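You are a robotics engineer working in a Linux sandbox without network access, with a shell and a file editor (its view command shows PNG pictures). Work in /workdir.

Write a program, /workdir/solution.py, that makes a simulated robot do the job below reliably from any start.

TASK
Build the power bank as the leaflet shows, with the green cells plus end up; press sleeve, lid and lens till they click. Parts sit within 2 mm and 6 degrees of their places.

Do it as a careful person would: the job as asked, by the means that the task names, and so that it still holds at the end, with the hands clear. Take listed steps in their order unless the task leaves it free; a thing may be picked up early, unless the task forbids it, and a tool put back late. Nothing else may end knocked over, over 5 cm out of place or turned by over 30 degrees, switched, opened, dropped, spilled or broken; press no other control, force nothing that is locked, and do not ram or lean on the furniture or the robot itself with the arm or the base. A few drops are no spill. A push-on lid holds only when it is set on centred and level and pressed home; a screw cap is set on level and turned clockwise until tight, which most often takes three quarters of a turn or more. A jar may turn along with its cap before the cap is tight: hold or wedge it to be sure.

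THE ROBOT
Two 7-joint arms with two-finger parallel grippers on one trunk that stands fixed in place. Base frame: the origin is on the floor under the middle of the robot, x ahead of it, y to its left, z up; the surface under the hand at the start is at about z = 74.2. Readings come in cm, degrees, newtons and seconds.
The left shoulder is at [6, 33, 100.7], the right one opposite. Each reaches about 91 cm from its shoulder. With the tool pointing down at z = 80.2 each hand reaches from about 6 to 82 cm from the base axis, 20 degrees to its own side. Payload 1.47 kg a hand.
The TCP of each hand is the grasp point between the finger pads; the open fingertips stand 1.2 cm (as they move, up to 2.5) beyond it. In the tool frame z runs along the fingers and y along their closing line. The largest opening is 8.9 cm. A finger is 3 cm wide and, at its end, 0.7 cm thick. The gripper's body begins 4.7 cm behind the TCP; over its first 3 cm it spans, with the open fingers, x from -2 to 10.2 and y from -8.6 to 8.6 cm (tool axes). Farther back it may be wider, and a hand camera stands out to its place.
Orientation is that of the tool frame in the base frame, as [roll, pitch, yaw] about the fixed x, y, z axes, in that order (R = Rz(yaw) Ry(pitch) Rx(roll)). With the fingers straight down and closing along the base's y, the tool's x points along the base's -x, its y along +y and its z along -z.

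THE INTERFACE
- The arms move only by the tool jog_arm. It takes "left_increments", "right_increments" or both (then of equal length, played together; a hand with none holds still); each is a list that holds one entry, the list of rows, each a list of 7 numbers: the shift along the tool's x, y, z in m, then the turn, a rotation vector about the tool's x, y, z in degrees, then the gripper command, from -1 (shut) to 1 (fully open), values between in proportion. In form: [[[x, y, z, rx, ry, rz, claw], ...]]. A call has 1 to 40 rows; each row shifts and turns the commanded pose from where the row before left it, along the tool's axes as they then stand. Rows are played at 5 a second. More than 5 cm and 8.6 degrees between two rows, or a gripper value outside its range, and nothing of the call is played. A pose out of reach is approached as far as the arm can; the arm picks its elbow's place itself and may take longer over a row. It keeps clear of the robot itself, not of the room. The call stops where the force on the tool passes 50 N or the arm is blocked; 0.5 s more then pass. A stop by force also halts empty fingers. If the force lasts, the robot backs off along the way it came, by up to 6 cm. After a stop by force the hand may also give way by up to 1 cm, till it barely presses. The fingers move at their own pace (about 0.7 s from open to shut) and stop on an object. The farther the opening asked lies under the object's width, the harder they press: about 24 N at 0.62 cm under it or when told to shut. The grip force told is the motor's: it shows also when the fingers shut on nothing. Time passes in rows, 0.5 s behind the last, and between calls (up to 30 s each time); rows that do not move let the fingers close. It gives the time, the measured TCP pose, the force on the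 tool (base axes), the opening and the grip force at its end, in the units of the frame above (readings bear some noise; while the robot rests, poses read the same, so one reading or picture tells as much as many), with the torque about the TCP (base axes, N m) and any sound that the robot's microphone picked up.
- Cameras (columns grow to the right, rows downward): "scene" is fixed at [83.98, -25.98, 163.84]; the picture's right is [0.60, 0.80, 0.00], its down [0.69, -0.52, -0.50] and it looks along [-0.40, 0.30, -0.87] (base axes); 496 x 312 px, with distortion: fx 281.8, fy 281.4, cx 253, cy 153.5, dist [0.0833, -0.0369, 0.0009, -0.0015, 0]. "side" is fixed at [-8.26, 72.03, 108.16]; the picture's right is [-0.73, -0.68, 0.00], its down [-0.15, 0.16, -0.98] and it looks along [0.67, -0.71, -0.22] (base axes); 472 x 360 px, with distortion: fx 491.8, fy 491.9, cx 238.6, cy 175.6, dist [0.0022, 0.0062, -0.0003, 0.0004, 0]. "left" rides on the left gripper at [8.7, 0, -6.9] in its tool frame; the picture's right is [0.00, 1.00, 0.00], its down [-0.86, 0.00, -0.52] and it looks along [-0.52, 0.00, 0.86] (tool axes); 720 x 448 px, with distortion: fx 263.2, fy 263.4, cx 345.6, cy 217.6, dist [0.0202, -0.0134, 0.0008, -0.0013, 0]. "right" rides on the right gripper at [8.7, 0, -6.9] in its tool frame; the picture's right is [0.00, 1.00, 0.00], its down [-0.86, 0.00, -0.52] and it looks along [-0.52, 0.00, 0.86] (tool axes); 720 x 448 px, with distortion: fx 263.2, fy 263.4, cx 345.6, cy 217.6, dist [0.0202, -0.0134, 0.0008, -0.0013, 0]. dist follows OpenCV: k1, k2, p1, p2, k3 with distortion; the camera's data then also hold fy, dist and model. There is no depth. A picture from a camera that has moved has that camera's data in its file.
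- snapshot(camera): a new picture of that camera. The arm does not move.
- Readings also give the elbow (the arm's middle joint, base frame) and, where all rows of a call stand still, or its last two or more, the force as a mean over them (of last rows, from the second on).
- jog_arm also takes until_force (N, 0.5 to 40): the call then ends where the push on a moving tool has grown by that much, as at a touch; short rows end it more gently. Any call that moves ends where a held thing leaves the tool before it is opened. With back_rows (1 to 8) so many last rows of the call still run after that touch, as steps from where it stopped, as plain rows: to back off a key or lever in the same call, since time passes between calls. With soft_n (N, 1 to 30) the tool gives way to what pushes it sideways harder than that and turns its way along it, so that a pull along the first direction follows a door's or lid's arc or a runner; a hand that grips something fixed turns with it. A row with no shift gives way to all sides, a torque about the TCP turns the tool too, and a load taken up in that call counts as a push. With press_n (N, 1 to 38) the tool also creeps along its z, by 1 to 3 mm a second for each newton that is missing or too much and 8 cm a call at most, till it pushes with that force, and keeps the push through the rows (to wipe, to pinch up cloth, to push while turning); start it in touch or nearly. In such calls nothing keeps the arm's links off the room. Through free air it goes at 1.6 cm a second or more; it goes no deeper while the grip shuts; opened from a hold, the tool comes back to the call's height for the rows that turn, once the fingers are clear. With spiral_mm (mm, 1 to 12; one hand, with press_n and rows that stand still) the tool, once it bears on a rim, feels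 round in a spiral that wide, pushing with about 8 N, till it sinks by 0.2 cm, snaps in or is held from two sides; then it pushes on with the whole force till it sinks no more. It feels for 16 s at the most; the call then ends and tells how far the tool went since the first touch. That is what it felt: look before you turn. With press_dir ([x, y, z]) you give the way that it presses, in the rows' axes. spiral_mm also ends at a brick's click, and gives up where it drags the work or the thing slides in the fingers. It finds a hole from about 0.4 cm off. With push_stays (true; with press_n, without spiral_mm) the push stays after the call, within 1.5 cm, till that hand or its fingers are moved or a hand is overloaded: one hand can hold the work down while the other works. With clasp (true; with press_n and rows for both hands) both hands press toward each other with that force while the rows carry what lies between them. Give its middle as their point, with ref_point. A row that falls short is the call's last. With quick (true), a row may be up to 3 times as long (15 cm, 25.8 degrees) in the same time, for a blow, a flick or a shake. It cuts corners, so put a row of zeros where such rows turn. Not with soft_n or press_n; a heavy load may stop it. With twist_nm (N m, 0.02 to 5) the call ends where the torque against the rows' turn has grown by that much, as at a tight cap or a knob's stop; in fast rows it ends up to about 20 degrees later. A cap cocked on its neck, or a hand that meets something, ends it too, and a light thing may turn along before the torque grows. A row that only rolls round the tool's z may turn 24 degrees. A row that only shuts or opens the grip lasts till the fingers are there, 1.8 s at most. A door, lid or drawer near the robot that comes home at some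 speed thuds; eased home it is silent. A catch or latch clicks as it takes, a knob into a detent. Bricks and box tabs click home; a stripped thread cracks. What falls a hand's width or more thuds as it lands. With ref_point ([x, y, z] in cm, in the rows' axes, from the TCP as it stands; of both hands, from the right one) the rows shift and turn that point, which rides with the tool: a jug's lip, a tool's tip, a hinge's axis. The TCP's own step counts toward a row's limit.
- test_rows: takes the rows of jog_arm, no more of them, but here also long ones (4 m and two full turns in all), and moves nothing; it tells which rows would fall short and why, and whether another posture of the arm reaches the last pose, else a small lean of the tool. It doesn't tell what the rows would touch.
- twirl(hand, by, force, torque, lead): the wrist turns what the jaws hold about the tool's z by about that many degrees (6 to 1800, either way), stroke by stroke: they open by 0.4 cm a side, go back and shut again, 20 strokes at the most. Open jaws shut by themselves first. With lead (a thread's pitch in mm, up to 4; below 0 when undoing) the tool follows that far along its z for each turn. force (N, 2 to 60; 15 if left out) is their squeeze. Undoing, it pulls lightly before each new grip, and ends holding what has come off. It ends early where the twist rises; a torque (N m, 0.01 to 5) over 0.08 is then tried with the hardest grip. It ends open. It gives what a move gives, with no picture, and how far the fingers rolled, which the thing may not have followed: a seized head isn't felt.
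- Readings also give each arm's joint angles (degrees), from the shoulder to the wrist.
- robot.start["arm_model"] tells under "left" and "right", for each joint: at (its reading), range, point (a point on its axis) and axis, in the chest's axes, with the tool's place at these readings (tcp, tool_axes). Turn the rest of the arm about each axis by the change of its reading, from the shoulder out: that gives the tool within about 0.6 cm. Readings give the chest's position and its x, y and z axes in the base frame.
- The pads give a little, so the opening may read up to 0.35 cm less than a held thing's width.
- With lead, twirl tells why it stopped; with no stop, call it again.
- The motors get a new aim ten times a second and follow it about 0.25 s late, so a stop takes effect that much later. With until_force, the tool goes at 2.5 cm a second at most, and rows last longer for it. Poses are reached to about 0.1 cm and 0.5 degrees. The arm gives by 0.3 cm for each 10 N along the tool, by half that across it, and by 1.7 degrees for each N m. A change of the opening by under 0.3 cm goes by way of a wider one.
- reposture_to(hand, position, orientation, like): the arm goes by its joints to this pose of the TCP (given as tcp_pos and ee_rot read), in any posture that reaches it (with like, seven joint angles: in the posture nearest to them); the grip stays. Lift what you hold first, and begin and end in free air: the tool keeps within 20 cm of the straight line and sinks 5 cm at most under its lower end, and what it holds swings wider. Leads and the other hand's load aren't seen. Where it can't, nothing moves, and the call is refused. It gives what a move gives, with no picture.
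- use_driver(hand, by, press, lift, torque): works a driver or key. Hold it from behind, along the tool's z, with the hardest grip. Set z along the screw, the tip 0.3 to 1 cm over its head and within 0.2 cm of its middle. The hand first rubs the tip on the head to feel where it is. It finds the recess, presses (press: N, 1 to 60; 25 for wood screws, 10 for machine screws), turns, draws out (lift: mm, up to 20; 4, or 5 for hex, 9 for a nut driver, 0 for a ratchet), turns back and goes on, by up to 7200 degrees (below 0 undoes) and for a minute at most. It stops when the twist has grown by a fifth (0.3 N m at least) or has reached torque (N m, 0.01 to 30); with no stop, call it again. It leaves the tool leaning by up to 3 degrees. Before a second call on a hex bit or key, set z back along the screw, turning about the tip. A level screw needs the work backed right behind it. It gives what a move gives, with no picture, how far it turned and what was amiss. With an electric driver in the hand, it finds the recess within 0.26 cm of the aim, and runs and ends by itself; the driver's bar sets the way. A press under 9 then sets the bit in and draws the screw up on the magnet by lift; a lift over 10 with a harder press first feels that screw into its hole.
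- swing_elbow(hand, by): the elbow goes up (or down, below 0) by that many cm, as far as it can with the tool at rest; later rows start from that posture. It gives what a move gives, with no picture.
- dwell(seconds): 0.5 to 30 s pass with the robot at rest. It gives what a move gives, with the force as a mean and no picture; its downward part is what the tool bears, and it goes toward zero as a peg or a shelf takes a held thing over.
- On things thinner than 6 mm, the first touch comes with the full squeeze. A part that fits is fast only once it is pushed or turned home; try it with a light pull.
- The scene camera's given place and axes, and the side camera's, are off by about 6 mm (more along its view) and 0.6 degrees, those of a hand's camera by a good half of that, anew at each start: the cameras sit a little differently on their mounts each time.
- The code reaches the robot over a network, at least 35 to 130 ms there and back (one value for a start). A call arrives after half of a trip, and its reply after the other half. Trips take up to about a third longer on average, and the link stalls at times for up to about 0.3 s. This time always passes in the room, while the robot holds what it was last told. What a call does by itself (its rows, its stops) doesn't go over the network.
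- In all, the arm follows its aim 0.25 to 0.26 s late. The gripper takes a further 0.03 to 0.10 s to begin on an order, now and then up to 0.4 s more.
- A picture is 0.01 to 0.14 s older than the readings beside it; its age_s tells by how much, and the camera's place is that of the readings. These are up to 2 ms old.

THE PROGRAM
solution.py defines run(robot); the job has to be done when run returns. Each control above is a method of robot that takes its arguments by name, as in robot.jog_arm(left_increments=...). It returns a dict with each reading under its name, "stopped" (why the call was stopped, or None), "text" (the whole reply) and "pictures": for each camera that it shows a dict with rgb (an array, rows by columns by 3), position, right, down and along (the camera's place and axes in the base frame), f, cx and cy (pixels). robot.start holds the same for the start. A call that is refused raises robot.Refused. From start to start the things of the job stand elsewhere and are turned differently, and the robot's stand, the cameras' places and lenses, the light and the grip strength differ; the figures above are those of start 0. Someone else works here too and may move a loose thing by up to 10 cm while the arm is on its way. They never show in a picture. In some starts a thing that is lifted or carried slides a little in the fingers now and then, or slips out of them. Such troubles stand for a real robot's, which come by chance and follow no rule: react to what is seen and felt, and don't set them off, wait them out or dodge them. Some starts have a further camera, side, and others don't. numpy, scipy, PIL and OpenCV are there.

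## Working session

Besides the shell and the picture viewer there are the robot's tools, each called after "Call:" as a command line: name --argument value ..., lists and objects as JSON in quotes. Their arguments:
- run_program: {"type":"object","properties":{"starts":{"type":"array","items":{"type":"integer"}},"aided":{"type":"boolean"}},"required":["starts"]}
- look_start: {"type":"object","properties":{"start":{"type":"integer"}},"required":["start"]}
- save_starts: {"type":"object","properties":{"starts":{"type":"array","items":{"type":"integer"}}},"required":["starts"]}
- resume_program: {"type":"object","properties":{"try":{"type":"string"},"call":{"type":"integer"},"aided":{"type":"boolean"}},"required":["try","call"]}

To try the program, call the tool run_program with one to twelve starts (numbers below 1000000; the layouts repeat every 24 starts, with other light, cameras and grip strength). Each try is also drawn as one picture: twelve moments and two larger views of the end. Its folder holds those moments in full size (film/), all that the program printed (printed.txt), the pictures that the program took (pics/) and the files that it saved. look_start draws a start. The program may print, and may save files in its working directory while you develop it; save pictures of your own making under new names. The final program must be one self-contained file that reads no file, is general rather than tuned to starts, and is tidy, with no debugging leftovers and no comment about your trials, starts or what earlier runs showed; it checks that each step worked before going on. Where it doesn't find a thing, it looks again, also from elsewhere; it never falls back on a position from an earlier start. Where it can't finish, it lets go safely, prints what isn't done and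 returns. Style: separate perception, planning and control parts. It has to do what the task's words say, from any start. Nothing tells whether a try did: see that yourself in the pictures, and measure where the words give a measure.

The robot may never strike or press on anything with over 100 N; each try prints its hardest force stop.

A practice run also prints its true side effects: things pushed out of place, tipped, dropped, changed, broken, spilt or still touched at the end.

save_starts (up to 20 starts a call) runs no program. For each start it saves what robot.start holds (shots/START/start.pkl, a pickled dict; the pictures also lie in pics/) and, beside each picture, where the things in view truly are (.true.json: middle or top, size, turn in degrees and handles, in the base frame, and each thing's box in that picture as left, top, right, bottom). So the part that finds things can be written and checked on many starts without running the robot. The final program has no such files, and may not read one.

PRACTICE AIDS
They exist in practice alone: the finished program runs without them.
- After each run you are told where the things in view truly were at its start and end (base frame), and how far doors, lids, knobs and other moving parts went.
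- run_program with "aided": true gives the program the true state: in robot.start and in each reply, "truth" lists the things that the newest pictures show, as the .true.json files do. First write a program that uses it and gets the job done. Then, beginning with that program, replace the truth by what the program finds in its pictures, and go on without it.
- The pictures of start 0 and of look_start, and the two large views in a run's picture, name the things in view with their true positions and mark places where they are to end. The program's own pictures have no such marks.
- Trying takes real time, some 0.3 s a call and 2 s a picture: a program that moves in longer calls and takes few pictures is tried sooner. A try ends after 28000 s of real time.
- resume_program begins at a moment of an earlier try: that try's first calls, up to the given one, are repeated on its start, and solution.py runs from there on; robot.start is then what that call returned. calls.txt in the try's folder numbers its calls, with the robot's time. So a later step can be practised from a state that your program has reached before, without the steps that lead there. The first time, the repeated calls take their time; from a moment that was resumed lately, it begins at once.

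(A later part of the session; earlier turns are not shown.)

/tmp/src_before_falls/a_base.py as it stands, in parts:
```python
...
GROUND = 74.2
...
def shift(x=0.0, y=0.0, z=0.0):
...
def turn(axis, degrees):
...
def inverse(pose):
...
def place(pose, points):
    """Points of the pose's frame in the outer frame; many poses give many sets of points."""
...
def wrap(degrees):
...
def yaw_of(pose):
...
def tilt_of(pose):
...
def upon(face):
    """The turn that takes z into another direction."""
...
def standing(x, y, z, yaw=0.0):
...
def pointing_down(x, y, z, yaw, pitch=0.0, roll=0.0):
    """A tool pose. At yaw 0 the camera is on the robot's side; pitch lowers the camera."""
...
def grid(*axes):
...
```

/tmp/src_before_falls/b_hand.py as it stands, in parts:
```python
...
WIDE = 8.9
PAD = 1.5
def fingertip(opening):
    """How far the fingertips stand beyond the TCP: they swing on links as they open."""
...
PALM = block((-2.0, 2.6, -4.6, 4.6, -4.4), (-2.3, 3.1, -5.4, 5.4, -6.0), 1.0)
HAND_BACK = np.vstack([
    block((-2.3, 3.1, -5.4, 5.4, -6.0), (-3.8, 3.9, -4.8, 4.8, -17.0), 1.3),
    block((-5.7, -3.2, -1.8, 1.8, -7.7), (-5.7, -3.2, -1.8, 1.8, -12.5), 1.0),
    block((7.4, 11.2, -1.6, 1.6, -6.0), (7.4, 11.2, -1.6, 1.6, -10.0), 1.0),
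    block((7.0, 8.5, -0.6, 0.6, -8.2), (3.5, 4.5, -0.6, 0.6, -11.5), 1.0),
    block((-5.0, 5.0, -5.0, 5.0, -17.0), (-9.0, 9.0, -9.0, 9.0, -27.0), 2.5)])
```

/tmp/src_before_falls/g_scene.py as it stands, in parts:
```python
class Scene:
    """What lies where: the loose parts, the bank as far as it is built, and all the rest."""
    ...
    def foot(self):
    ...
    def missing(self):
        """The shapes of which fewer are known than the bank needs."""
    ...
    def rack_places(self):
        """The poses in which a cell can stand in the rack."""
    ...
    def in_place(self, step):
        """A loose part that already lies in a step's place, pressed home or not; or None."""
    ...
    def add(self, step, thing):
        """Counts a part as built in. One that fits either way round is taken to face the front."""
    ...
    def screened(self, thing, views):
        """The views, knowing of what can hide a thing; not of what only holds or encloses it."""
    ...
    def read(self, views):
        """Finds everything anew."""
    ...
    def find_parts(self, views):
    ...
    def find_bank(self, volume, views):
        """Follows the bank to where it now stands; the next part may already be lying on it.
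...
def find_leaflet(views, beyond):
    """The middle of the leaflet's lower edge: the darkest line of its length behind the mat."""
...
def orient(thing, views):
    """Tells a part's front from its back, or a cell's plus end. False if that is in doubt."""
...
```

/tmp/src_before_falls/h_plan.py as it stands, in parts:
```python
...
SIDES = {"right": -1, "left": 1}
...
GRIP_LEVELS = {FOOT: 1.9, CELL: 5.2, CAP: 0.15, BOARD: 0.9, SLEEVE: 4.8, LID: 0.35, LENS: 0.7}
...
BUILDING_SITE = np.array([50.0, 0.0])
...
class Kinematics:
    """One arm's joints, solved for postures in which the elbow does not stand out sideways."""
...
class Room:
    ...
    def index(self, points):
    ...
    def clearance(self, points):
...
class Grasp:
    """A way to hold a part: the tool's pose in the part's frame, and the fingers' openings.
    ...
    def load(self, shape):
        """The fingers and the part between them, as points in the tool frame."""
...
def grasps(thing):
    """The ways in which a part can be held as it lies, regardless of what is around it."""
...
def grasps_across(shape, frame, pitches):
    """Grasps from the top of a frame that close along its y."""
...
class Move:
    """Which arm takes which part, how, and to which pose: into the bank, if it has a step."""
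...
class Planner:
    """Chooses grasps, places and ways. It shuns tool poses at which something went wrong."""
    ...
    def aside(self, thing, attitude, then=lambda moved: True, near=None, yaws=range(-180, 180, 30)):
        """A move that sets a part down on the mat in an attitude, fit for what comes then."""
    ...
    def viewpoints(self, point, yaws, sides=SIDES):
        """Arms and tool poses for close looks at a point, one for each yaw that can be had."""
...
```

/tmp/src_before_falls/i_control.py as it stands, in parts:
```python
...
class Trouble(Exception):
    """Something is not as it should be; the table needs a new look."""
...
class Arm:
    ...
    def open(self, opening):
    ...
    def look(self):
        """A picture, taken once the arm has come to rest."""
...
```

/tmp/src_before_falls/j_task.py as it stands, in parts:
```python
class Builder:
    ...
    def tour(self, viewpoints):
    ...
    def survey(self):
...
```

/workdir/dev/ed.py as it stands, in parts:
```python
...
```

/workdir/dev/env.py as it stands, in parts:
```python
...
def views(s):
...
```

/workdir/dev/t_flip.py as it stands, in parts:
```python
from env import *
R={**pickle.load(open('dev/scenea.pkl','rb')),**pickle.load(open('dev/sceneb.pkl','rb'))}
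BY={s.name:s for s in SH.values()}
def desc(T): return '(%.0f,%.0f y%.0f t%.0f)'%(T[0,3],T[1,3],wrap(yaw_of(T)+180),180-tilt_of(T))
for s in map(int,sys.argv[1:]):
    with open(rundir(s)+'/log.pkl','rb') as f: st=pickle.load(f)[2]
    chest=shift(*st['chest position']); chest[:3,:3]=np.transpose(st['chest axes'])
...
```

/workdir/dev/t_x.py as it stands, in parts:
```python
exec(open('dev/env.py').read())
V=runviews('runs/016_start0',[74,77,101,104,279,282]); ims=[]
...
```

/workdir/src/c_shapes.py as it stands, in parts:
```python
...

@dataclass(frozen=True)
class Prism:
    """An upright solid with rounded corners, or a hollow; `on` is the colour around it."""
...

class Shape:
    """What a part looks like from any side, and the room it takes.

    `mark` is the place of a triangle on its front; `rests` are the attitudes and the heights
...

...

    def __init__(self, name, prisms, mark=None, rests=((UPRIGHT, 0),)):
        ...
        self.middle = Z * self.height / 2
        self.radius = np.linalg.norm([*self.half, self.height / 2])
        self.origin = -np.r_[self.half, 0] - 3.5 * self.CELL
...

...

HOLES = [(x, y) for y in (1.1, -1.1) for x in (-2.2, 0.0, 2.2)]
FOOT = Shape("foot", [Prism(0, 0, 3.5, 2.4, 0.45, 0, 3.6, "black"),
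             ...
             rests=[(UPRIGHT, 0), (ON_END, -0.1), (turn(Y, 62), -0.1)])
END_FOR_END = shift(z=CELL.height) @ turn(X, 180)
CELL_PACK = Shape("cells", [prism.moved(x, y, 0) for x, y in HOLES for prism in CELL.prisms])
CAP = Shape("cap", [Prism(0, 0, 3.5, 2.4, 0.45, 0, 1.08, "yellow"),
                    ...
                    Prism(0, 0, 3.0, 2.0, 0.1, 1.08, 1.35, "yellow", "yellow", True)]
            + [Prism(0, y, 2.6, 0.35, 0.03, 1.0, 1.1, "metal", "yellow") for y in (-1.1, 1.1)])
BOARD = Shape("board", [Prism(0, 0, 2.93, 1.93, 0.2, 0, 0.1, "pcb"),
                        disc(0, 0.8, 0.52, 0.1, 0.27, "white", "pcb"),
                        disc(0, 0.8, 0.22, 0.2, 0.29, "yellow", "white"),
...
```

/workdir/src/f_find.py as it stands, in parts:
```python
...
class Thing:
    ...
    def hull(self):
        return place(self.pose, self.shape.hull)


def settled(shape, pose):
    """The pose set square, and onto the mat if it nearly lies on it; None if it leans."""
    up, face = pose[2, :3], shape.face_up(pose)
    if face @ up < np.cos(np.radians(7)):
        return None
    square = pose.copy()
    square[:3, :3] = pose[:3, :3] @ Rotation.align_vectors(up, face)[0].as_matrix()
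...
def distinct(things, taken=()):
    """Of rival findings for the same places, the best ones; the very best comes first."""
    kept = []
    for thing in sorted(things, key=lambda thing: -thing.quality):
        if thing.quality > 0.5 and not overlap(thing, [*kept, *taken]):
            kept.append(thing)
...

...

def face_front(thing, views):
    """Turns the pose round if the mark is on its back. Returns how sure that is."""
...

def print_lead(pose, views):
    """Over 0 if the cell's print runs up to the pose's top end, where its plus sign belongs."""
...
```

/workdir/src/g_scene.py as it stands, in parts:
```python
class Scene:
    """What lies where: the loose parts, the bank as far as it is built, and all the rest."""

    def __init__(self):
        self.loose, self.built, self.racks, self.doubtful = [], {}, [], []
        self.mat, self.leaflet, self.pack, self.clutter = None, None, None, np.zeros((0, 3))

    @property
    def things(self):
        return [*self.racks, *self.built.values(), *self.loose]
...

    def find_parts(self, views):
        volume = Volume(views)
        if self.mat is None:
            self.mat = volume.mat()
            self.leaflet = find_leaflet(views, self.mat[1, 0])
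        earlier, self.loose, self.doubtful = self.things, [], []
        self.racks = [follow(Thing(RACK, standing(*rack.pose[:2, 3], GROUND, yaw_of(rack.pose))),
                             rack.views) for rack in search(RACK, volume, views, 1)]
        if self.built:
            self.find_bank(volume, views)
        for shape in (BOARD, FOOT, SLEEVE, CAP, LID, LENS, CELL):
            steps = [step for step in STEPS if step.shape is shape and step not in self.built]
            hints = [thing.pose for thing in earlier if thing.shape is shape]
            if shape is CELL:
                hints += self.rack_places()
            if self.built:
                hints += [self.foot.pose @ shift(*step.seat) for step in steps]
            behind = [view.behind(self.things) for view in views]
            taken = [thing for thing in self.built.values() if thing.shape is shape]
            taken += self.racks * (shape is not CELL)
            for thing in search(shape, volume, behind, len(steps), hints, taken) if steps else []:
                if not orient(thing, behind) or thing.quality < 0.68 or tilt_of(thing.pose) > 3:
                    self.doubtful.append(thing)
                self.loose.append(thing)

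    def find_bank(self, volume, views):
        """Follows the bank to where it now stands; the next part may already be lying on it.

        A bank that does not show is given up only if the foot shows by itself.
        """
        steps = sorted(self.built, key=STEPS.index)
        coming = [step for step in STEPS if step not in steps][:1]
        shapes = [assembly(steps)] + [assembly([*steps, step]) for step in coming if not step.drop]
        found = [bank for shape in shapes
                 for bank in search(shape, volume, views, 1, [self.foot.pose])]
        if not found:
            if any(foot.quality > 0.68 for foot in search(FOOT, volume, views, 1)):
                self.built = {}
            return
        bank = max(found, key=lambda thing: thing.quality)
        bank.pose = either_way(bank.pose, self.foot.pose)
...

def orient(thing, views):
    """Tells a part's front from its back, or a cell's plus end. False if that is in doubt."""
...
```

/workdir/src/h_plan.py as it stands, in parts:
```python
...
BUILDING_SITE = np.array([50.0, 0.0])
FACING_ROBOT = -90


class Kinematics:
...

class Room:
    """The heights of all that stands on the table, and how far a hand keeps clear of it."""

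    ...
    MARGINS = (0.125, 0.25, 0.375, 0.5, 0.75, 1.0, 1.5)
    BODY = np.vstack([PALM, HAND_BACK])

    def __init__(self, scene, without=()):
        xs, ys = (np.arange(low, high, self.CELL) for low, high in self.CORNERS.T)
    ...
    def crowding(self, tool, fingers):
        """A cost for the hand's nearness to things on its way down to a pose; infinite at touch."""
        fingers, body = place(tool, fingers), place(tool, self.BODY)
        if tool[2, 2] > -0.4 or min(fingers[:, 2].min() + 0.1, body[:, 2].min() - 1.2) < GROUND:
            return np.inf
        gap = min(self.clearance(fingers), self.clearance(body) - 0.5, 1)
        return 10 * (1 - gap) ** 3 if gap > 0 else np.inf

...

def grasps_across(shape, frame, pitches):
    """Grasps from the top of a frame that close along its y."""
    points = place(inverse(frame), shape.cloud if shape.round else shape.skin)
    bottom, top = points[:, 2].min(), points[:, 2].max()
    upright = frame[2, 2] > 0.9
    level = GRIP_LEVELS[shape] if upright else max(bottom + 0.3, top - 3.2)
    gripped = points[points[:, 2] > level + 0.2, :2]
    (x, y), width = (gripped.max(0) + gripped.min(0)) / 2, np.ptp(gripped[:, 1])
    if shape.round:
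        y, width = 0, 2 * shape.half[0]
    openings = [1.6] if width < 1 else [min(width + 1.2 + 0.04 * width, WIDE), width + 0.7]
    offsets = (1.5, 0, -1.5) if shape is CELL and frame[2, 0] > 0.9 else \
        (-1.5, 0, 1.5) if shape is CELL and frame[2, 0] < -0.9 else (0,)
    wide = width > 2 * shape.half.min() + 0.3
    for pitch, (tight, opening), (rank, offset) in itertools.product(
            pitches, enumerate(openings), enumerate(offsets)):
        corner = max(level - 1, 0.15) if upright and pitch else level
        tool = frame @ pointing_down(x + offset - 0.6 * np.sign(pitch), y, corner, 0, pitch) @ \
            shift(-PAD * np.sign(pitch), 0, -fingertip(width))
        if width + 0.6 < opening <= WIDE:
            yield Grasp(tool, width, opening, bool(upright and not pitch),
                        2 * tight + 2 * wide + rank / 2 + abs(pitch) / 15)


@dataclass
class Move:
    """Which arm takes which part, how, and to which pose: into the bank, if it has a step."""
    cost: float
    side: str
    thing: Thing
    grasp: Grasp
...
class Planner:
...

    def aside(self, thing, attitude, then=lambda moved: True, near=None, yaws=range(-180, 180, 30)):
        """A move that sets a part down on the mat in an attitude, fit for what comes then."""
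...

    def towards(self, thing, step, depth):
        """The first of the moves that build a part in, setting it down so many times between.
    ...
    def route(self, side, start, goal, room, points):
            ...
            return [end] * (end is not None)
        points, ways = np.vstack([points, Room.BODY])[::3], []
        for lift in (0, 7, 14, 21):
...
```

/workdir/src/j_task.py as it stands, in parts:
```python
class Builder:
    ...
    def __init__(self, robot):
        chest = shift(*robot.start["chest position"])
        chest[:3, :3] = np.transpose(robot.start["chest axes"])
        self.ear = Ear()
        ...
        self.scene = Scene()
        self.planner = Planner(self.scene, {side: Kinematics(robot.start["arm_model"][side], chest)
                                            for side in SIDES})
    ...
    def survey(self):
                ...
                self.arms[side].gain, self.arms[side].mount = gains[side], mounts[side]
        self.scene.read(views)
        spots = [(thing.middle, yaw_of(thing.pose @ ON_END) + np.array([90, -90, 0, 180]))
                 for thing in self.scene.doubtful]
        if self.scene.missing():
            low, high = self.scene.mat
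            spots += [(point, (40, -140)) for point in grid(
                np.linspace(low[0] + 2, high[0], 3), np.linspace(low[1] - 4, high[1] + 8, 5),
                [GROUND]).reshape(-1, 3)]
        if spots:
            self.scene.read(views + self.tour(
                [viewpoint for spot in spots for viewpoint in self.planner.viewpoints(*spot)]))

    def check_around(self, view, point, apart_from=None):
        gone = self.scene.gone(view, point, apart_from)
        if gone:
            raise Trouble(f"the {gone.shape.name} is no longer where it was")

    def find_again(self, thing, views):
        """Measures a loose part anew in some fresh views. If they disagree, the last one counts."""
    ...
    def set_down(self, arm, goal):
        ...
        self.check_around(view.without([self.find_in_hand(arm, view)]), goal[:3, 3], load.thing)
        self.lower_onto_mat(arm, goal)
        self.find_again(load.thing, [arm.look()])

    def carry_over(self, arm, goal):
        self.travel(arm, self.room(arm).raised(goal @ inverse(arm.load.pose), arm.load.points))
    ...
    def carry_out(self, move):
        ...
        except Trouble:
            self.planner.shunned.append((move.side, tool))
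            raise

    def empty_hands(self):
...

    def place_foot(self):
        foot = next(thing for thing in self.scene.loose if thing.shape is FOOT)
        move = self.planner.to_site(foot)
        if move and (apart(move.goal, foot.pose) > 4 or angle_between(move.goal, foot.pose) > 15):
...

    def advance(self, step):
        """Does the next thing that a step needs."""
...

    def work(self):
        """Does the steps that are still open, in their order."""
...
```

View /workdir/dev/m.png

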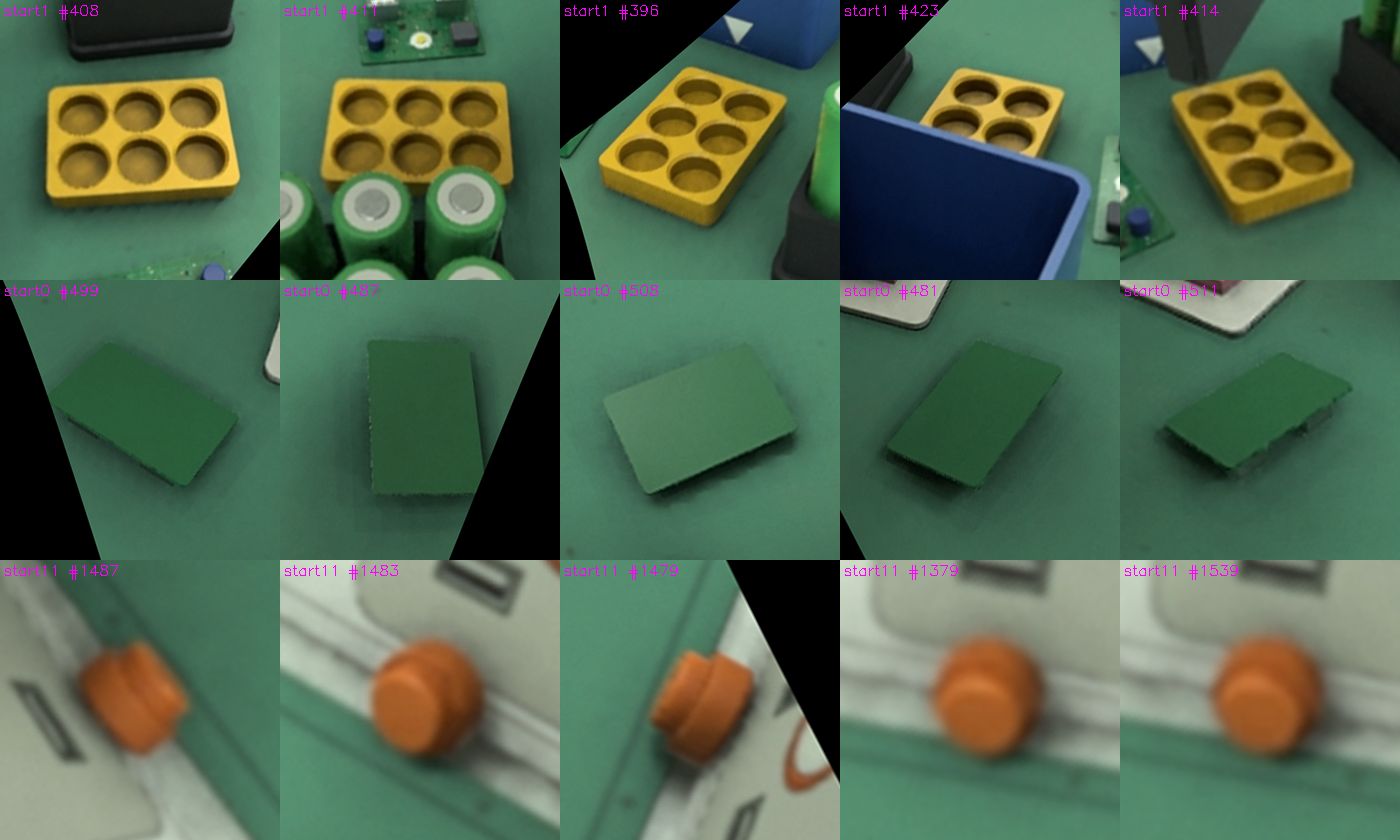

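```bash
cd /workdir && python - <<'EOF'
import sys; sys.path.insert(0,'dev')
from ed import *
sub('g','''    """What lies where: the loose parts, the bank as far as it is built, and all the rest."""

    def __init__(self):
        self.loose, self.built, self.racks, self.doubtful = [], {}, [], []
''','''    """What lies where: the loose parts, the bank as far as it is built, and all the rest.

    `upset` holds the shapes of the parts that may have had a fall.
    """

    def __init__(self):
        self.loose, self.built, self.racks, self.doubtful, self.upset = [], {}, [], [], set()
''')
between('g','    def find_parts(self','    def find_bank','''    def find_parts(self, views):
        volume = Volume(views)
        if self.mat is None:
            self.mat = volume.mat()
            self.leaflet = find_leaflet(views, self.mat[1, 0])
        earlier, self.loose, self.doubtful = self.things, [], []
        self.racks = [follow(Thing(RACK, standing(*rack.pose[:2, 3], GROUND, yaw_of(rack.pose))),
                             rack.views) for rack in search(RACK, volume, views, 1)]
        if self.built:
            self.find_bank(volume, views)
        shapes = (BOARD, FOOT, SLEEVE, CAP, LID, LENS, CELL)
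        for shape in filter(self.open_steps, shapes):
            hints = [thing.pose for thing in earlier if thing.shape is shape]
            self.find_standing(shape, volume, [view.behind(self.things) for view in views], hints)
        for shape in filter(self.open_steps, shapes):
            if shape in self.upset | self.missing():
                self.find_fallen(shape, volume, views)
        for thing in self.loose:
            sure = orient(thing, self.screened(thing, views), thing.shape in self.upset)
            if not sure or thing.quality < 0.68 or tilt_of(thing.pose) > 3:
                self.doubtful.append(thing)

    def open_steps(self, shape):
        return [step for step in STEPS if step.shape is shape and step not in self.built]

    def find_standing(self, shape, volume, views, hints):
        """Looks for the parts of one shape in their usual rests, and in the rack or the bank."""
        steps = self.open_steps(shape)
        hints = hints + self.rack_places() * (shape is CELL)
        hints += [self.foot.pose @ shift(*step.seat) for step in steps if self.built]
        taken = [thing for thing in self.built.values() if thing.shape is shape]
        taken += self.racks * (shape is not CELL)
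        self.loose += search(shape, volume, views, len(steps), hints, taken)

    def find_fallen(self, shape, volume, views):
        """Looks for them in all other attitudes, and keeps what the views bear out best."""
        own = [thing for thing in self.loose if thing.shape is shape]
        self.loose = [thing for thing in self.loose if thing not in own]
        count, behind = len(self.open_steps(shape)), [view.behind(self.things) for view in views]
        own += search(shape, volume, behind, count, taken=self.things, fallen=True)
        self.loose += distinct(own)[:count]

''')
between('g','def orient(thing',None,'''def orient(thing, views, upset):
    """Tells a part's front from its back, or a cell's plus end. False if that is in doubt."""
    if thing.shape is CELL:
        return plus_up(thing, views) > 0.06 or thing.pose[2, 2] > 0.95
    either_end = thing.shape is SLEEVE and (upset or tilt_of(thing.pose) > 5)
    return thing.shape.mark is None or face_front(thing, views, either_end) > 0.1
''')
between('f','def face_front','def print_lead','''def face_front(thing, views, either_end=False):
    """Turns the pose round, and maybe over, till the mark is in its place. Returns how sure."""
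    ends = [thing.pose, thing.pose @ end_for_end(thing.shape)][:1 + either_end]
    poses = [pose @ turn(Z, spin) for pose in ends for spin in (0, 180)]
    scores = [mark_shown(thing.shape, pose, views) for pose in poses]
    thing.pose = poses[np.argmax(scores)]
    return max(scores) - sorted(scores)[-2]


''')
sub('c','END_FOR_END = shift(z=CELL.height) @ turn(X, 180)\n','')
sub('c','''HOLES = [(x, y) for''','''def end_for_end(shape):
    return shift(z=shape.height) @ turn(X, 180)


HOLES = [(x, y) for''') if False else None
sub('c','''        self.radius = np''','''        self.end_for_end = shift(z=self.height) @ turn(X, 180)
        self.radius = np''')
sub('f','end_for_end(thing.shape)','thing.shape.end_for_end')
sub('f','END_FOR_END','CELL.end_for_end')
sub('j','END_FOR_END','CELL.end_for_end')
EOF
cat > dev/t_fall.py <<'EOF'
"""python dev/t_fall.py run:from:to:shape ..."""
from env import *
BY={s.name.split()[-1]:s for s in SH.values()}
for a in sys.argv[1:]:
    p=a.split(':'); L=load('runs/'+p[0],False); ks=[i for i,(n,k,r) in enumerate(L) if n=='snapshot' and int(p[1])<=i<=int(p[2])]; del L
    V=list(runviews('runs/'+p[0],ks).values()); T=list({t['name']+str(round(t['centre'][0]))+str(round(t['centre'][1])):t for v in V for t in v.truth or []}.values())
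    vol=Volume(V); shape=BY[p[3]]
    _d=distinct
    def distinct(things,taken=()):
        for t in sorted(things,key=lambda t:-t.quality)[:5]:
            e=err(shape,t.pose,T); print('    q%.2f'%t.quality,t.middle,'tilt %.0f'%tilt_of(t.pose),'' if e is None else 'err %s true tilt %d'%(e[1],e[0]['tilt']))
        return _d(things,taken)
    for fallen in (False,True):
        t0=time.time(); print(a,len(V),'fallen',fallen); r=search(shape,vol,V,1,fallen=fallen); print('   %.0fs'%(time.time()-t0))
    distinct=_d
    if r: cv2.imwrite('dev/f_%s.png'%p[3],np.hstack([overlay(v,shape,r[0].pose,280) for v in r[0].views[:5]])[...,::-1])
EOF
python dev/t_fall.py 029_start1:318:380:cap 029_start0:412:474:board 029_start11:1366:1430:lens 029_start19:449:515:cap
```

```text
029_start1:318:380:cap 20 fallen False
   2s
029_start1:318:380:cap 20 fallen True
   6s
029_start0:412:474:board 20 fallen False
   4s
029_start0:412:474:board 20 fallen True
   12s
029_start11:1366:1430:lens 20 fallen False
   2s
029_start11:1366:1430:lens 20 fallen True
   3s
029_start19:449:515:cap 21 fallen False
   2s
029_start19:449:515:cap 21 fallen True
   6s
```

```bash
cd /workdir && sed -i 's/^from env import \*/from env import *\nimport env/; s/^    for fallen in (False,True):/    env.distinct=distinct\n    for fallen in (False,True):/' dev/t_fall.py && python dev/t_fall.py 029_start1:318:380:cap 029_start0:412:474:board 029_start11:1366:1430:lens 029_start19:449:515:cap 029_start0:1:62:cap 029_start0:1:62:lid 029_start0:1:62:lens 029_start0:1:62:foot 029_start0:1:62:board
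```

```text
029_start1:318:380:cap 20 fallen False
    q0.41 [ 59.98 -11.49  75.22] tilt 0 err [0.08 0.01 0.32] true tilt 180
    q0.28 [ 60.03 -10.07  74.26] tilt 52 err [ 0.13  1.43 -0.64] true tilt 180
    q0.27 [ 60.77 -10.38  75.14] tilt 29 err [0.87 1.12 0.24] true tilt 180
    q0.26 [ 59.89 -12.63  74.88] tilt 45 err [-0.01 -1.13 -0.02] true tilt 180
    q0.24 [ 59.78 -11.24  75.2 ] tilt 14 err [-0.12  0.26  0.3 ] true tilt 180
   2s
029_start1:318:380:cap 20 fallen True
    q0.88 [ 59.98 -11.48  75.1 ] tilt 171 err [0.08 0.02 0.2 ] true tilt 180
    q0.87 [ 59.99 -11.48  74.88] tilt 180 err [ 0.09  0.02 -0.02] true tilt 180
    q0.87 [ 59.99 -11.48  74.88] tilt 180 err [ 0.09  0.02 -0.02] true tilt 180
    q0.87 [ 59.99 -11.48  74.88] tilt 180 err [ 0.09  0.02 -0.02] true tilt 180
    q0.87 [ 59.99 -11.48  74.88] tilt 180 err [ 0.09  0.02 -0.02] true tilt 180
   7s
029_start0:412:474:board 20 fallen False
    q0.25 [42.72 43.66 74.82] tilt 0 err [-7.28 61.06  0.12] true tilt 168
    q0.23 [44.75 43.37 75.41] tilt 7 err [-5.25 60.77  0.71] true tilt 168
    q0.23 [43.55 44.2  74.62] tilt 0 err [-6.45 61.6  -0.08] true tilt 168
    q0.22 [30.83  4.51 74.38] tilt 12 err [-19.17  21.91  -0.32] true tilt 168
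    q0.22 [44.82 43.23 75.55] tilt 0 err [-5.18 60.63  0.85] true tilt 168
   4s
029_start0:412:474:board 20 fallen True
    q0.70 [ 49.94 -17.53  74.66] tilt 174 err [-0.06 -0.13 -0.04] true tilt 168
    q0.66 [ 49.89 -17.56  74.63] tilt 171 err [-0.11 -0.16 -0.07] true tilt 168
    q0.66 [ 49.89 -17.57  74.62] tilt 171 err [-0.11 -0.17 -0.08] true tilt 168
    q0.65 [ 49.98 -17.66  74.65] tilt 167 err [-0.02 -0.26 -0.05] true tilt 168
    q0.65 [ 49.98 -17.62  74.67] tilt 169 err [-0.02 -0.22 -0.03] true tilt 168
   12s
029_start11:1366:1430:lens 20 fallen False
    q0.50 [78.04 -9.11 76.  ] tilt 7 err [ 1.24 -0.21  0.7 ] true tilt 112
    q0.39 [62.87  8.74 75.41] tilt 10 err [-13.93  17.64   0.11] true tilt 112
    q0.37 [78.   -7.17 74.9 ] tilt 0 err [ 1.2   1.73 -0.4 ] true tilt 112
    q0.37 [43.76 31.64 75.18] tilt 0 err [-33.04  40.54  -0.12] true tilt 112
    q0.31 [ 82.62 -10.28  75.7 ] tilt 0 err [ 5.82 -1.38  0.4 ] true tilt 112
   2s
029_start11:1366:1430:lens 20 fallen True
    q0.89 [76.93 -9.06 75.52] tilt 162 err [ 0.13 -0.16  0.22] true tilt 112
    q0.87 [77.01 -9.08 75.45] tilt 161 err [ 0.21 -0.18  0.15] true tilt 112
    q0.87 [76.97 -8.99 75.5 ] tilt 173 err [ 0.17 -0.09  0.2 ] true tilt 112
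    q0.87 [77.01 -9.02 75.45] tilt 180 err [ 0.21 -0.12  0.15] true tilt 112
    q0.87 [77.03 -9.02 75.45] tilt 172 err [ 0.23 -0.12  0.15] true tilt 112
   2s
029_start19:449:515:cap 21 fallen False
    q0.40 [ 54.05 -27.18  75.21] tilt 0 err [0.05 0.02 0.31] true tilt 180
    q0.40 [ 53.15 -28.45  75.24] tilt 0 err [-0.85 -1.25  0.34] true tilt 180
    q0.37 [ 52.75 -26.22  75.51] tilt 8 err [-1.25  0.98  0.61] true tilt 180
    q0.36 [ 53.17 -28.5   75.07] tilt 13 err [-0.83 -1.3   0.17] true tilt 180
    q0.28 [ 51.66 -26.89  75.13] tilt 0 err [-2.34  0.31  0.23] true tilt 180
   2s
029_start19:449:515:cap 21 fallen True
    q0.91 [ 54.05 -27.19  74.88] tilt 180 err [ 0.05  0.01 -0.02] true tilt 180
    q0.91 [ 54.05 -27.19  74.88] tilt 180 err [ 0.05  0.01 -0.02] true tilt 180
    q0.91 [ 54.05 -27.19  74.88] tilt 180 err [ 0.05  0.01 -0.02] true tilt 180
    q0.91 [ 54.05 -27.19  74.88] tilt 180 err [ 0.05  0.01 -0.02] true tilt 180
    q0.91 [ 54.05 -27.19  74.88] tilt 180 err [ 0.05  0.01 -0.02] true tilt 180
   6s
029_start0:1:62:cap 20 fallen False
    q0.94 [61.26  9.58 74.86] tilt 0 err [-0.04 -0.02 -0.04] true tilt 0
   1s
029_start0:1:62:cap 20 fallen True
    q0.95 [61.25  9.59 74.89] tilt 0 err [-0.05 -0.01 -0.01] true tilt 0
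    q0.95 [61.25  9.59 74.89] tilt 0 err [-0.05 -0.01 -0.01] true tilt 0
    q0.94 [61.26  9.59 74.65] tilt 180 err [-0.04 -0.01 -0.25] true tilt 0
    q0.94 [61.26  9.59 74.65] tilt 180 err [-0.04 -0.01 -0.25] true tilt 0
    q0.94 [61.26  9.59 74.65] tilt 180 err [-0.04 -0.01 -0.25] true tilt 0
   7s
029_start0:1:62:lid 20 fallen False
    q0.95 [ 65.33 -19.28  74.7 ] tilt 0 err [-0.07  0.02 -0.  ] true tilt 0
   1s
029_start0:1:62:lid 20 fallen True
    q0.95 [ 65.33 -19.28  74.7 ] tilt 0 err [-0.07  0.02 -0.  ] true tilt 0
    q0.95 [ 65.33 -19.28  74.7 ] tilt 0 err [-0.07  0.02 -0.  ] true tilt 0
    q0.95 [ 65.33 -19.28  74.7 ] tilt 0 err [-0.07  0.02 -0.  ] true tilt 0
    q0.95 [ 65.33 -19.28  74.7 ] tilt 0 err [-0.07  0.02 -0.  ] true tilt 0
    q0.91 [ 65.35 -19.28  74.76] tilt 179 err [-0.05  0.02  0.06] true tilt 0
   10s
029_start0:1:62:lens 20 fallen False
    q0.89 [51.26 -4.18 74.93] tilt 0 err [-0.04  0.02  0.03] true tilt 0
   1s
029_start0:1:62:lens 20 fallen True
    q0.89 [51.26 -4.17 74.93] tilt 0 err [-0.04  0.03  0.03] true tilt 0
    q0.88 [51.19 -4.26 75.12] tilt 20 err [-0.11 -0.06  0.22] true tilt 0
    q0.84 [51.22 -4.27 75.14] tilt 18 err [-0.08 -0.07  0.24] true tilt 0
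    q0.60 [40.45 40.43 76.09] tilt 166 err [-10.85  44.63   1.19] true tilt 0
    q0.60 [40.46 40.4  76.13] tilt 169 err [-10.84  44.6    1.23] true tilt 0
   3s
029_start0:1:62:foot 20 fallen False
    q0.89 [38.92 12.29 75.97] tilt 0 err [ 0.02 -0.01 -0.03] true tilt 0
   2s
029_start0:1:62:foot 20 fallen True
    q0.68 [38.88 12.19 75.47] tilt 174 err [-0.02 -0.11 -0.53] true tilt 0
    q0.68 [38.91 12.26 75.42] tilt 169 err [ 0.01 -0.04 -0.58] true tilt 0
    q0.68 [38.83 12.21 75.55] tilt 174 err [-0.07 -0.09 -0.45] true tilt 0
    q0.67 [38.83 12.26 75.47] tilt 171 err [-0.07 -0.04 -0.53] true tilt 0
    q0.64 [38.99 12.16 75.58] tilt 161 err [ 0.09 -0.14 -0.42] true tilt 0
   8s
029_start0:1:62:board 20 fallen False
    q0.84 [ 53.3  -21.55  74.84] tilt 0 err [-0.1   0.05  0.04] true tilt 0
   2s
029_start0:1:62:board 20 fallen True
    q0.84 [ 53.3  -21.55  74.84] tilt 0 err [-0.1   0.05  0.04] true tilt 0
    q0.84 [ 53.3  -21.55  74.84] tilt 0 err [-0.1   0.05  0.04] true tilt 0
    q0.84 [ 53.3  -21.55  74.84] tilt 0 err [-0.1   0.05  0.04] true tilt 0
    q0.84 [ 53.3  -21.55  74.84] tilt 0 err [-0.1   0.05  0.04] true tilt 0
    q0.84 [ 53.3  -21.55  74.84] tilt 0 err [-0.1   0.05  0.04] true tilt 0
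   12s
```

```bash
cd /workdir && python - <<'EOF'
import sys; sys.path.insert(0,'dev')
from ed import *
sub('c','''            + [Prism(0, y, 2.6, 0.35, 0.03, 1.0, 1.1, "metal", "yellow") for y in (-1.1, 1.1)])
''','''            + [Prism(0, y, 2.6, 0.35, 0.03, 1.0, 1.1, "metal", "yellow") for y in (-1.1, 1.1)]
            + [disc(x, y, 0.96, 0, 0.6, "black", "yellow", True) for x, y in HOLES])
''')
sub('f','''        return place(self.pose, self.shape.hull)

''','''        return place(self.pose, self.shape.hull)

    @property
    def plain(self):
        """Whether it lies square on the mat."""
        return abs(self.hull[:, 2].min() - GROUND) < 0.08 and \\
            self.shape.face_up(self.pose) @ self.pose[2, :3] > np.cos(np.radians(1))

''')
sub('f','''    plain = abs(thing.hull[:, 2].min() - GROUND) < 0.08 and \\
        thing.shape.face_up(thing.pose) @ thing.pose[2, :3] > np.cos(np.radians(1))
    if not plain and''','''    if not thing.plain and''')
sub('f','''    """Of rival findings for the same places, the best ones; the very best comes first."""
    kept = []
    for thing in sorted(things, key=lambda thing: -thing.quality):
''','''    """Of rival findings for the same places, the best ones; a plain rest has the benefit of doubt."""
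    kept = []
    for thing in sorted(things, key=lambda thing: -thing.quality - 0.03 * thing.plain):
''')
sub('f','the best ones; a plain rest has the benefit of doubt','the best; a plain rest is the more likely')

# planner
sub('h','''class Room:
    """The heights''','''def over_table(tool, fingers):
    """Whether a hand at a pose points downward and stays over the table."""
    fingers, body = (place(tool, points)[:, 2].min() for points in (fingers, BODY))
    return tool[2, 2] < -0.4 and min(fingers + 0.1, body - 1.2) >= GROUND


class Room:
    """The heights''')
sub('h','    BODY = np.vstack([PALM, HAND_BACK])\n','')
sub('h','''        fingers, body = place(tool, fingers), place(tool, self.BODY)
        if tool[2, 2] > -0.4 or min(fingers[:, 2].min() + 0.1, body[:, 2].min() - 1.2) < GROUND:
            return np.inf
        gap = min(self.clearance(fingers), self.clearance(body) - 0.5, 1)
''','''        if not over_table(tool, fingers):
            return np.inf
        gap = min(self.clearance(place(tool, fingers)), self.clearance(place(tool, BODY)) - 0.5, 1)
''')
sub('h','self.BODY','BODY'); sub('h','Room.BODY','BODY')
sub('b','''HAND_BACK = np.vstack([
''','''BODY = np.vstack([
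    PALM,
''')
between('h','def grasps_across','@dataclass\nclass Move','''def grasps_across(shape, frame, pitches):
    """Grasps from the top of a frame that close along its y, and have the part on their pads."""
    points = place(inverse(frame), shape.cloud if shape.round else shape.skin)
    bottom, top = points[:, 2].min(), points[:, 2].max()
    upright = frame[2, 2] > 0.9
    level = GRIP_LEVELS[shape] if upright else max(bottom + 0.3, top - 3.2)
    gripped = points[points[:, 2] > level + 0.2]
    (x, y, _), width = (gripped.max(0) + gripped.min(0)) / 2, np.ptp(gripped[:, 1])
    flank = gripped[gripped[:, 1] > gripped[:, 1].max() - 0.12]
    if shape.round:
        y, width = 0, 2 * shape.half[0]
    openings = [1.6] if width < 1 else [min(width + 1.2 + 0.04 * width, WIDE), width + 0.7]
    wide = width > 2 * shape.half.min() + 0.3
    for pitch in pitches:
        corner, lean = max(level - 1, 0.15) if upright and pitch else level, np.sign(pitch)
        offsets = np.multiply((1.5, 0, -1.5), np.sign(frame[2, 0])) \\
            if shape is CELL and abs(frame[2, 0]) > 0.9 else (0, -0.9 * lean, -2 * lean)
        for rank, offset in enumerate(dict.fromkeys(offsets)):
            tips = pointing_down(x + offset - 0.6 * lean, y, corner, 0, pitch) @ shift(-PAD * lean)
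            across, _, beyond = place(inverse(tips), flank).T
            if rank and np.minimum(PAD - np.abs(across), -beyond).max() < 0.4:
                continue
            for tight, opening in enumerate(openings):
                if width + 0.6 < opening <= WIDE:
                    yield Grasp(frame @ tips @ shift(z=-fingertip(width)), width, opening,
                                bool(upright and not pitch),
                                2 * tight + 2 * wide + rank / 2 + abs(pitch) / 15)


''')
between('h','    def aside(self','    def towards','''    def aside(self, thing, attitude, then=lambda moved: True, near=None, yaws=YAWS, lift=0.0):
        """A move that sets a part down on the mat in an attitude, fit for what comes then."""
        shape, room, rest = thing.shape, self.room(thing), thing.shape.resting(attitude, lift)
        turned = rest[2, :3] @ thing.pose[2, :3] < 0.8
        picks = self.picks(thing, room, [
            grasp for lying in [thing] + [Thing(shape, rest)] * turned for grasp in grasps(lying)
            if over_table(rest @ grasp.tool, grasp.fingers)])
        picks = sorted(itertools.islice(picks, 24),
                       key=lambda pick: pick[0] + 8 * (rest @ pick[2].tool)[2, 2])
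        for cost, side, grasp in picks[:8]:
            where = BUILDING_SITE + [0, 12 * SIDES[side]] if near is None else near
            placings = self.placings(side, shape, grasp, rest, room, where, list(yaws))
            for effort, goal in itertools.islice(placings, 4 if attitude is UPRIGHT else 12):
                before, thing.pose = thing.pose, goal
                good, thing.pose = then(thing), before
                if good:
                    return Move(cost + effort, side, thing, grasp, goal)
        return None

    def righting(self, thing):
        """A move that leaves a fallen part more upright; a flat one topples the rest of the way.

        A part with a mark is not laid on it.
        """
        shape, tilt = thing.shape, tilt_of(thing.pose)
        bearings = [shape.face_up(thing.pose * [1, 1, 0, 1])] if tilt < 135 else [Y, -Y, X, -X]
        leans = (0, 90) if shape.mark else (0, 25, 70, 78, 90, 105)
        for lean, lift, bearing in itertools.product(leans, (0, 0.8), bearings):
            up = np.cos(np.radians(lean)) * Z + np.sin(np.radians(lean)) * bearing
            if tilt - 125 < lean < tilt - 30 and not (shape.mark and up[1] > 0.9):
                move = self.aside(thing, inverse(upon(up)), lift=lift)
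                if move:
                    return move
        return None

''')
sub('h','FACING_ROBOT = -90\n','FACING_ROBOT = -90\nYAWS = range(-180, 180, 30)\n')
EOF
grep -n "HAND_BACK\|OVERTURNED" src/*; sed -n 30,48p src/b_hand.py
```

```text
    out, back = 5.5 + 0.37 * opening, -3.6 - 0.33 * opening
    one = [block((-PAD, PAD, y, y + 0.7, tip), (-PAD, PAD, y, y + 0.8, tip - 4.6), 0.5),
           block((-0.9, 0.9, y + 0.7, y + 1.4, tip - 0.9),
                 (-0.9, 0.9, y + 0.7, y + 1.4, tip - 4.6), 0.7),
           block((-1.45, 1.45, y + 0.2, y + 1.7, tip - 4.0),
                 (-1.45, 1.45, min(y, 3.0), out, back), 0.9),
           block((-0.8, 0.8, 4.0, out, back), (-0.8, 0.8, 4.0, 5.5, back - 3), 1.0)]
    return one + [piece * [1, -1, 1] for piece in one]


PALM = block((-2.0, 2.6, -4.6, 4.6, -4.4), (-2.3, 3.1, -5.4, 5.4, -6.0), 1.0)
BODY = np.vstack([
    PALM,
    block((-2.3, 3.1, -5.4, 5.4, -6.0), (-3.8, 3.9, -4.8, 4.8, -17.0), 1.3),
    block((-5.7, -3.2, -1.8, 1.8, -7.7), (-5.7, -3.2, -1.8, 1.8, -12.5), 1.0),
    block((7.4, 11.2, -1.6, 1.6, -6.0), (7.4, 11.2, -1.6, 1.6, -10.0), 1.0),
    block((7.0, 8.5, -0.6, 0.6, -8.2), (3.5, 4.5, -0.6, 0.6, -11.5), 1.0),
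    block((-5.0, 5.0, -5.0, 5.0, -17.0), (-9.0, 9.0, -9.0, 9.0, -27.0), 2.5)])
```

```bash
cd /workdir && python - <<'EOF'
import sys; sys.path.insert(0,'dev')
from ed import *
between('c','FALLS = ','\n\nclass Shape','''FALLS = [*itertools.product((25, 65, 90, 115, 155, 180), [0]),
         *itertools.product((0, 90, 180), (1.2, 2.3)), *itertools.product((0, 180), (7.3, 8.8))]
''')
sub('h','''            if move:
                return move
        hindrances = [''','''            if move:
                return move
        return self.making_room(things)

    def recovery(self, thing):
        """The next move for a part that has fallen over, or None if there is none."""
        lying = inverse(upon(thing.shape.face_up(thing.pose)))
        return self.righting(thing) or self.aside(thing, lying) or self.making_room([thing])

    def making_room(self, things):
        """A move that takes a neighbour away from one of some parts."""
        hindrances = [''')
sub('j','''        self.lower_onto_mat(arm, goal)
        self.find_again(load.thing, [arm.look()])
''','''        self.lower_onto_mat(arm, goal)
        if load.thing.shape is CELL or tilt_of(goal) < 5:
            self.find_again(load.thing, [arm.look()])
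''')
sub('j','''            self.planner.shunned.append((move.side, tool))
''','''            self.planner.shunned.append((move.side, tool))
            self.scene.upset.add(thing.shape)
''')
between('j','    def advance(self, step)','    def work','''    def recover(self, thing):
        """Brings a part that has fallen over nearer to upright, and looks how it lies then."""
        self.scene.upset.add(thing.shape)
        self.carry_out(self.planner.recovery(thing) or self.stuck(thing.shape))
        self.survey()

    def advance(self, step):
        """Does the next thing that a step needs."""
        things = [thing for thing in self.scene.loose if thing.shape is step.shape]
        if not things:
            raise Trouble(f"the {step.shape.name} is not to be found")
        if step.shape is not CELL and tilt_of(things[0].pose) > 35:
            self.recover(things[0])
        elif step.shape is FOOT:
            self.place_foot(things[0])
        elif thing := self.scene.in_place(step):
            self.adopt(step, thing)
        else:
            self.carry_out(self.planner.advance(step) or self.stuck(step.shape))

    @staticmethod
    def stuck(shape):
        raise Trouble(f"there is no way to take the {shape.name}")

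''')
sub('j','''    def place_foot(self):
        foot = next(thing for thing in self.scene.loose if thing.shape is FOOT)
''','''    def place_foot(self, foot):
''')
between('j','        self.scene.read(views)\n        spots','    def check_around','''        self.scene.read(views)
        if self.scene.missing():
            low, high = self.scene.mat
            points = grid(np.linspace(low[0] + 2, high[0], 3),
                          np.linspace(low[1] - 4, high[1] + 8, 5), [GROUND]).reshape(-1, 3)
            views += self.close_views([(point, (40, -140)) for point in points])
            self.scene.read(views)
        if self.scene.doubtful:
            views += self.close_views([
                (thing.middle, yaw_of(thing.pose @ ON_END) + np.array([90, -90, 0, 180]))
                for thing in self.scene.doubtful])
            self.scene.read(views)

    def close_views(self, spots):
        """Pictures of some points, each from its own yaws."""
        return self.tour([view for spot in spots for view in self.planner.viewpoints(*spot)])

''')
EOF
cat > dev/t_right.py <<'EOF'
"""python dev/t_right.py layout...  : plans the righting of parts that lie at random"""
exec(open('dev/env.py').read())
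R={**pickle.load(open('dev/scenea.pkl','rb')),**pickle.load(open('dev/sceneb.pkl','rb'))}
BY={s.name:s for s in SH.values()}
def desc(T): return '(%.0f,%.0f y%.0f t%.0f)'%(T[0,3],T[1,3],wrap(yaw_of(T)+180),180-tilt_of(T))
CASES=[(CAP,180,0),(CAP,90,0),(CAP,90,90),(BOARD,168,0),(BOARD,-168,0),(LID,180,0),(LID,90,0),(LENS,180,0),(LENS,112,0),(LENS,90,0),(SLEEVE,90,0),(SLEEVE,90,90),(SLEEVE,180,0),(FOOT,180,0),(FOOT,90,0),(FOOT,90,90)]
for s in map(int,sys.argv[1:]):
    rng=np.random.default_rng(s)
    with open(rundir(s)+'/log.pkl','rb') as f: st=pickle.load(f)[2]
    chest=shift(*st['chest position']); chest[:3,:3]=np.transpose(st['chest axes'])
    S=Scene(); S.mat,S.clutter,th,S.leaflet=R[s]; th=[Thing(BY[n],p,q) for n,p,q in th]; S.racks,S.loose=th[:1],[t for t in th[1:] if t.shape is not CELL]
    P=Planner(S,{h:Kinematics(st['arm_model'][h],chest) for h in SIDES})
    for shape,lean,spin in CASES:
        t=[t for t in S.loose if t.shape is shape][0]; keep=t.pose; room=P.room(t)
        while True:
            t.pose=standing(rng.uniform(38,70),rng.uniform(-28,28),0,rng.uniform(0,360))@shape.resting(turn(X,lean)@turn(Z,spin))
            if room.clearance(t.cloud)>=.25: break
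        o=[]; t0=time.time(); free=room.space[room.index(t.middle)]
        for n in range(4):
            m=P.recovery(t)
            if not m: o.append('NONE'); break
            if m.thing is not t: o.append('other'); break
            o.append('%s%s~%s L%.0f z%.1f c%.1f w%.1f'%(m.side[0],desc(t.pose@m.grasp.tool),desc(m.goal@m.grasp.tool),tilt_of(m.goal),place(m.goal,shape.hull)[:,2].min()-GROUND,m.cost,m.grasp.width))
            t.pose=m.goal
            if tilt_of(m.goal)<80: break
        print(s,shape.name,lean,'f%.0f %.0fs'%(free,time.time()-t0),'; '.join(o),flush=True); t.pose=keep
EOF
python dev/t_right.py 0 > /tmp/r0.txt & python dev/t_right.py 5 > /tmp/r5.txt; wait; cat /tmp/r0.txt /tmp/r5.txt
```

```text
Traceback (most recent call last):
  File "/workdir/dev/t_right.py", line 20, in <module>
    m=P.recovery(t)
  File "<string>", line 1746, in recovery
  File "<string>", line 1705, in righting
  File "<string>", line 1680, in aside
TypeError: can't multiply sequence by non-int of type 'numpy.bool'
Traceback (most recent call last):
  File "/workdir/dev/t_right.py", line 20, in <module>
    m=P.recovery(t)
  File "<string>", line 1746, in recovery
  File "<string>", line 1705, in righting
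  File "<string>", line 1680, in aside
TypeError: can't multiply sequence by non-int of type 'numpy.bool'
```

```bash
cd /workdir && python - <<'EOF'
import sys; sys.path.insert(0,'dev')
from ed import *
sub('h','''        turned = rest[2, :3] @ thing.pose[2, :3] < 0.8
        picks = self.picks(thing, room, [
            grasp for lying in [thing] + [Thing(shape, rest)] * turned for grasp in grasps(lying)
            if over_table(rest @ grasp.tool, grasp.fingers)])
''','''        lying = [thing] if rest[2, :3] @ thing.pose[2, :3] > 0.8 else [thing, Thing(shape, rest)]
        picks = self.picks(thing, room, [grasp for part in lying for grasp in grasps(part)
                                         if over_table(rest @ grasp.tool, grasp.fingers)])
''')
EOF
python dev/t_right.py 0 > /tmp/r0.txt & python dev/t_right.py 5 > /tmp/r5.txt; wait; cat /tmp/r0.txt /tmp/r5.txt
```

```text
0 cap 180 f5 2s r(56,-14 y-165 t55)~(60,-4 y-30 t47) L78 z0.0 c7.8 w4.8
0 cap 90 f5 0s l(68,18 y91 t12)~(61,3 y90 t53) L25 z0.8 c5.9 w7.0
0 cap 90 f3 0s r(63,-26 y173 t65)~(60,-5 y0 t25) L0 z0.0 c3.8 w4.8
0 board 168 f6 0s r(58,-7 y89 t33)~(53,-17 y-90 t65) L70 z0.8 c5.8 w5.8
0 board -168 f8 0s r(59,-5 y-41 t33)~(53,-17 y-90 t65) L70 z0.8 c7.6 w5.8
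0 lid 180 f7 1s r(50,3 y-64 t55)~(59,-8 y-60 t47) L78 z0.8 c6.1 w5.4
0 lid 90 f6 0s l(58,-8 y-129 t35)~(44,-0 y0 t55) L0 z0.0 c9.9 w7.6
0 lens 180 f3 3s l(40,20 y103 t55)~(52,4 y-180 t35) L90 z0.0 c6.7 w2.4; l(48,4 y0 t35)~(50,2 y-90 t55) L0 z0.0 c6.7 w2.4
0 lens 112 f3 1s r(49,-17 y72 t57)~(50,-12 y90 t30) L25 z0.0 c5.0 w2.4
0 lens 90 f2 0s r(52,-19 y123 t35)~(50,-13 y-90 t55) L0 z0.0 c10.7 w2.4
0 sleeve 90 f8 0s r(55,-10 y152 t65)~(40,-6 y90 t25) L0 z0.0 c5.3 w7.6
0 sleeve 90 f4 0s l(52,4 y-92 t65)~(40,-2 y0 t25) L0 z0.0 c3.7 w5.4
0 sleeve 180 f4 1s r(68,-3 y93 t25)~(41,-8 y-60 t65) L90 z0.0 c3.7 w5.4; r(38,-3 y120 t65)~(39,-5 y0 t25) L0 z0.0 c2.8 w5.4
0 foot 180 f5 2s l(55,2 y-167 t25)~(42,3 y90 t65) L90 z0.0 c6.6 w7.6; l(42,3 y-180 t0)~(42,3 y-180 t0) L90 z0.0 c0.0 w3.6; l(42,3 y-180 t0)~(42,3 y-180 t0) L90 z0.0 c0.0 w3.6; l(42,3 y-180 t0)~(42,3 y-180 t0) L90 z0.0 c0.0 w3.6
0 foot 90 f12 0s l(68,26 y95 t35)~(43,3 y0 t55) L0 z0.0 c7.0 w7.5
0 foot 90 f10 0s l(65,25 y-105 t65)~(41,3 y0 t25) L0 z0.0 c2.8 w4.8
5 cap 180 f5 1s l(49,29 y143 t55)~(49,14 y-90 t55) L70 z0.8 c8.2 w4.8
5 cap 90 f8 0s r(65,-6 y-93 t12)~(50,10 y-30 t53) L25 z-0.0 c6.8 w7.0
5 cap 90 f4 0s r(59,-23 y110 t65)~(48,11 y0 t25) L0 z0.0 c5.0 w4.8
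5 board 168 f10 1s l(47,21 y113 t33)~(49,14 y90 t65) L70 z0.8 c7.6 w5.8
5 board -168 f6 1s r(61,-29 y91 t33)~(63,-6 y120 t65) L70 z0.8 c7.4 w5.8
5 lid 180 f4 1s r(61,-4 y-72 t55)~(46,11 y0 t47) L78 z0.8 c8.6 w5.4
5 lid 90 f7 0s l(44,-11 y-162 t65)~(49,11 y150 t25) L0 z0.0 c7.5 w7.6
5 lens 180 f18 3s l(39,23 y-59 t55)~(52,11 y150 t35) L90 z0.0 c6.8 w2.4; r(48,13 y-30 t35)~(64,-8 y-90 t55) L0 z0.0 c6.0 w2.4
5 lens 112 f7 1s r(64,-10 y-108 t57)~(64,-7 y90 t30) L25 z0.0 c5.0 w2.4
5 lens 90 f6 0s l(50,26 y-70 t35)~(50,14 y90 t55) L0 z0.0 c5.8 w2.4
5 sleeve 90 f12 1s r(44,14 y153 t65)~(49,10 y90 t25) L0 z0.0 c9.0 w7.6
5 sleeve 90 f4 1s l(42,-7 y-163 t65)~(48,11 y0 t25) L0 z0.0 c3.9 w5.4
5 sleeve 180 f8 1s r(51,11 y-49 t65)~(49,11 y-90 t25) L90 z0.0 c8.1 w7.6; l(49,9 y-90 t55)~(49,13 y-90 t35) L0 z0.0 c6.2 w7.6
5 foot 180 f6 1s r(65,-20 y167 t25)~(48,-0 y120 t65) L90 z0.0 c5.5 w7.6; r(49,-2 y-60 t65)~(49,1 y-90 t25) L0 z0.0 c6.0 w7.0
5 foot 90 f8 0s r(65,-4 y-71 t35)~(49,-4 y-90 t55) L0 z0.0 c7.0 w7.0
5 foot 90 f3 0s l(54,26 y-156 t45)~(45,10 y-180 t45) L0 z0.0 c3.6 w5.4
```

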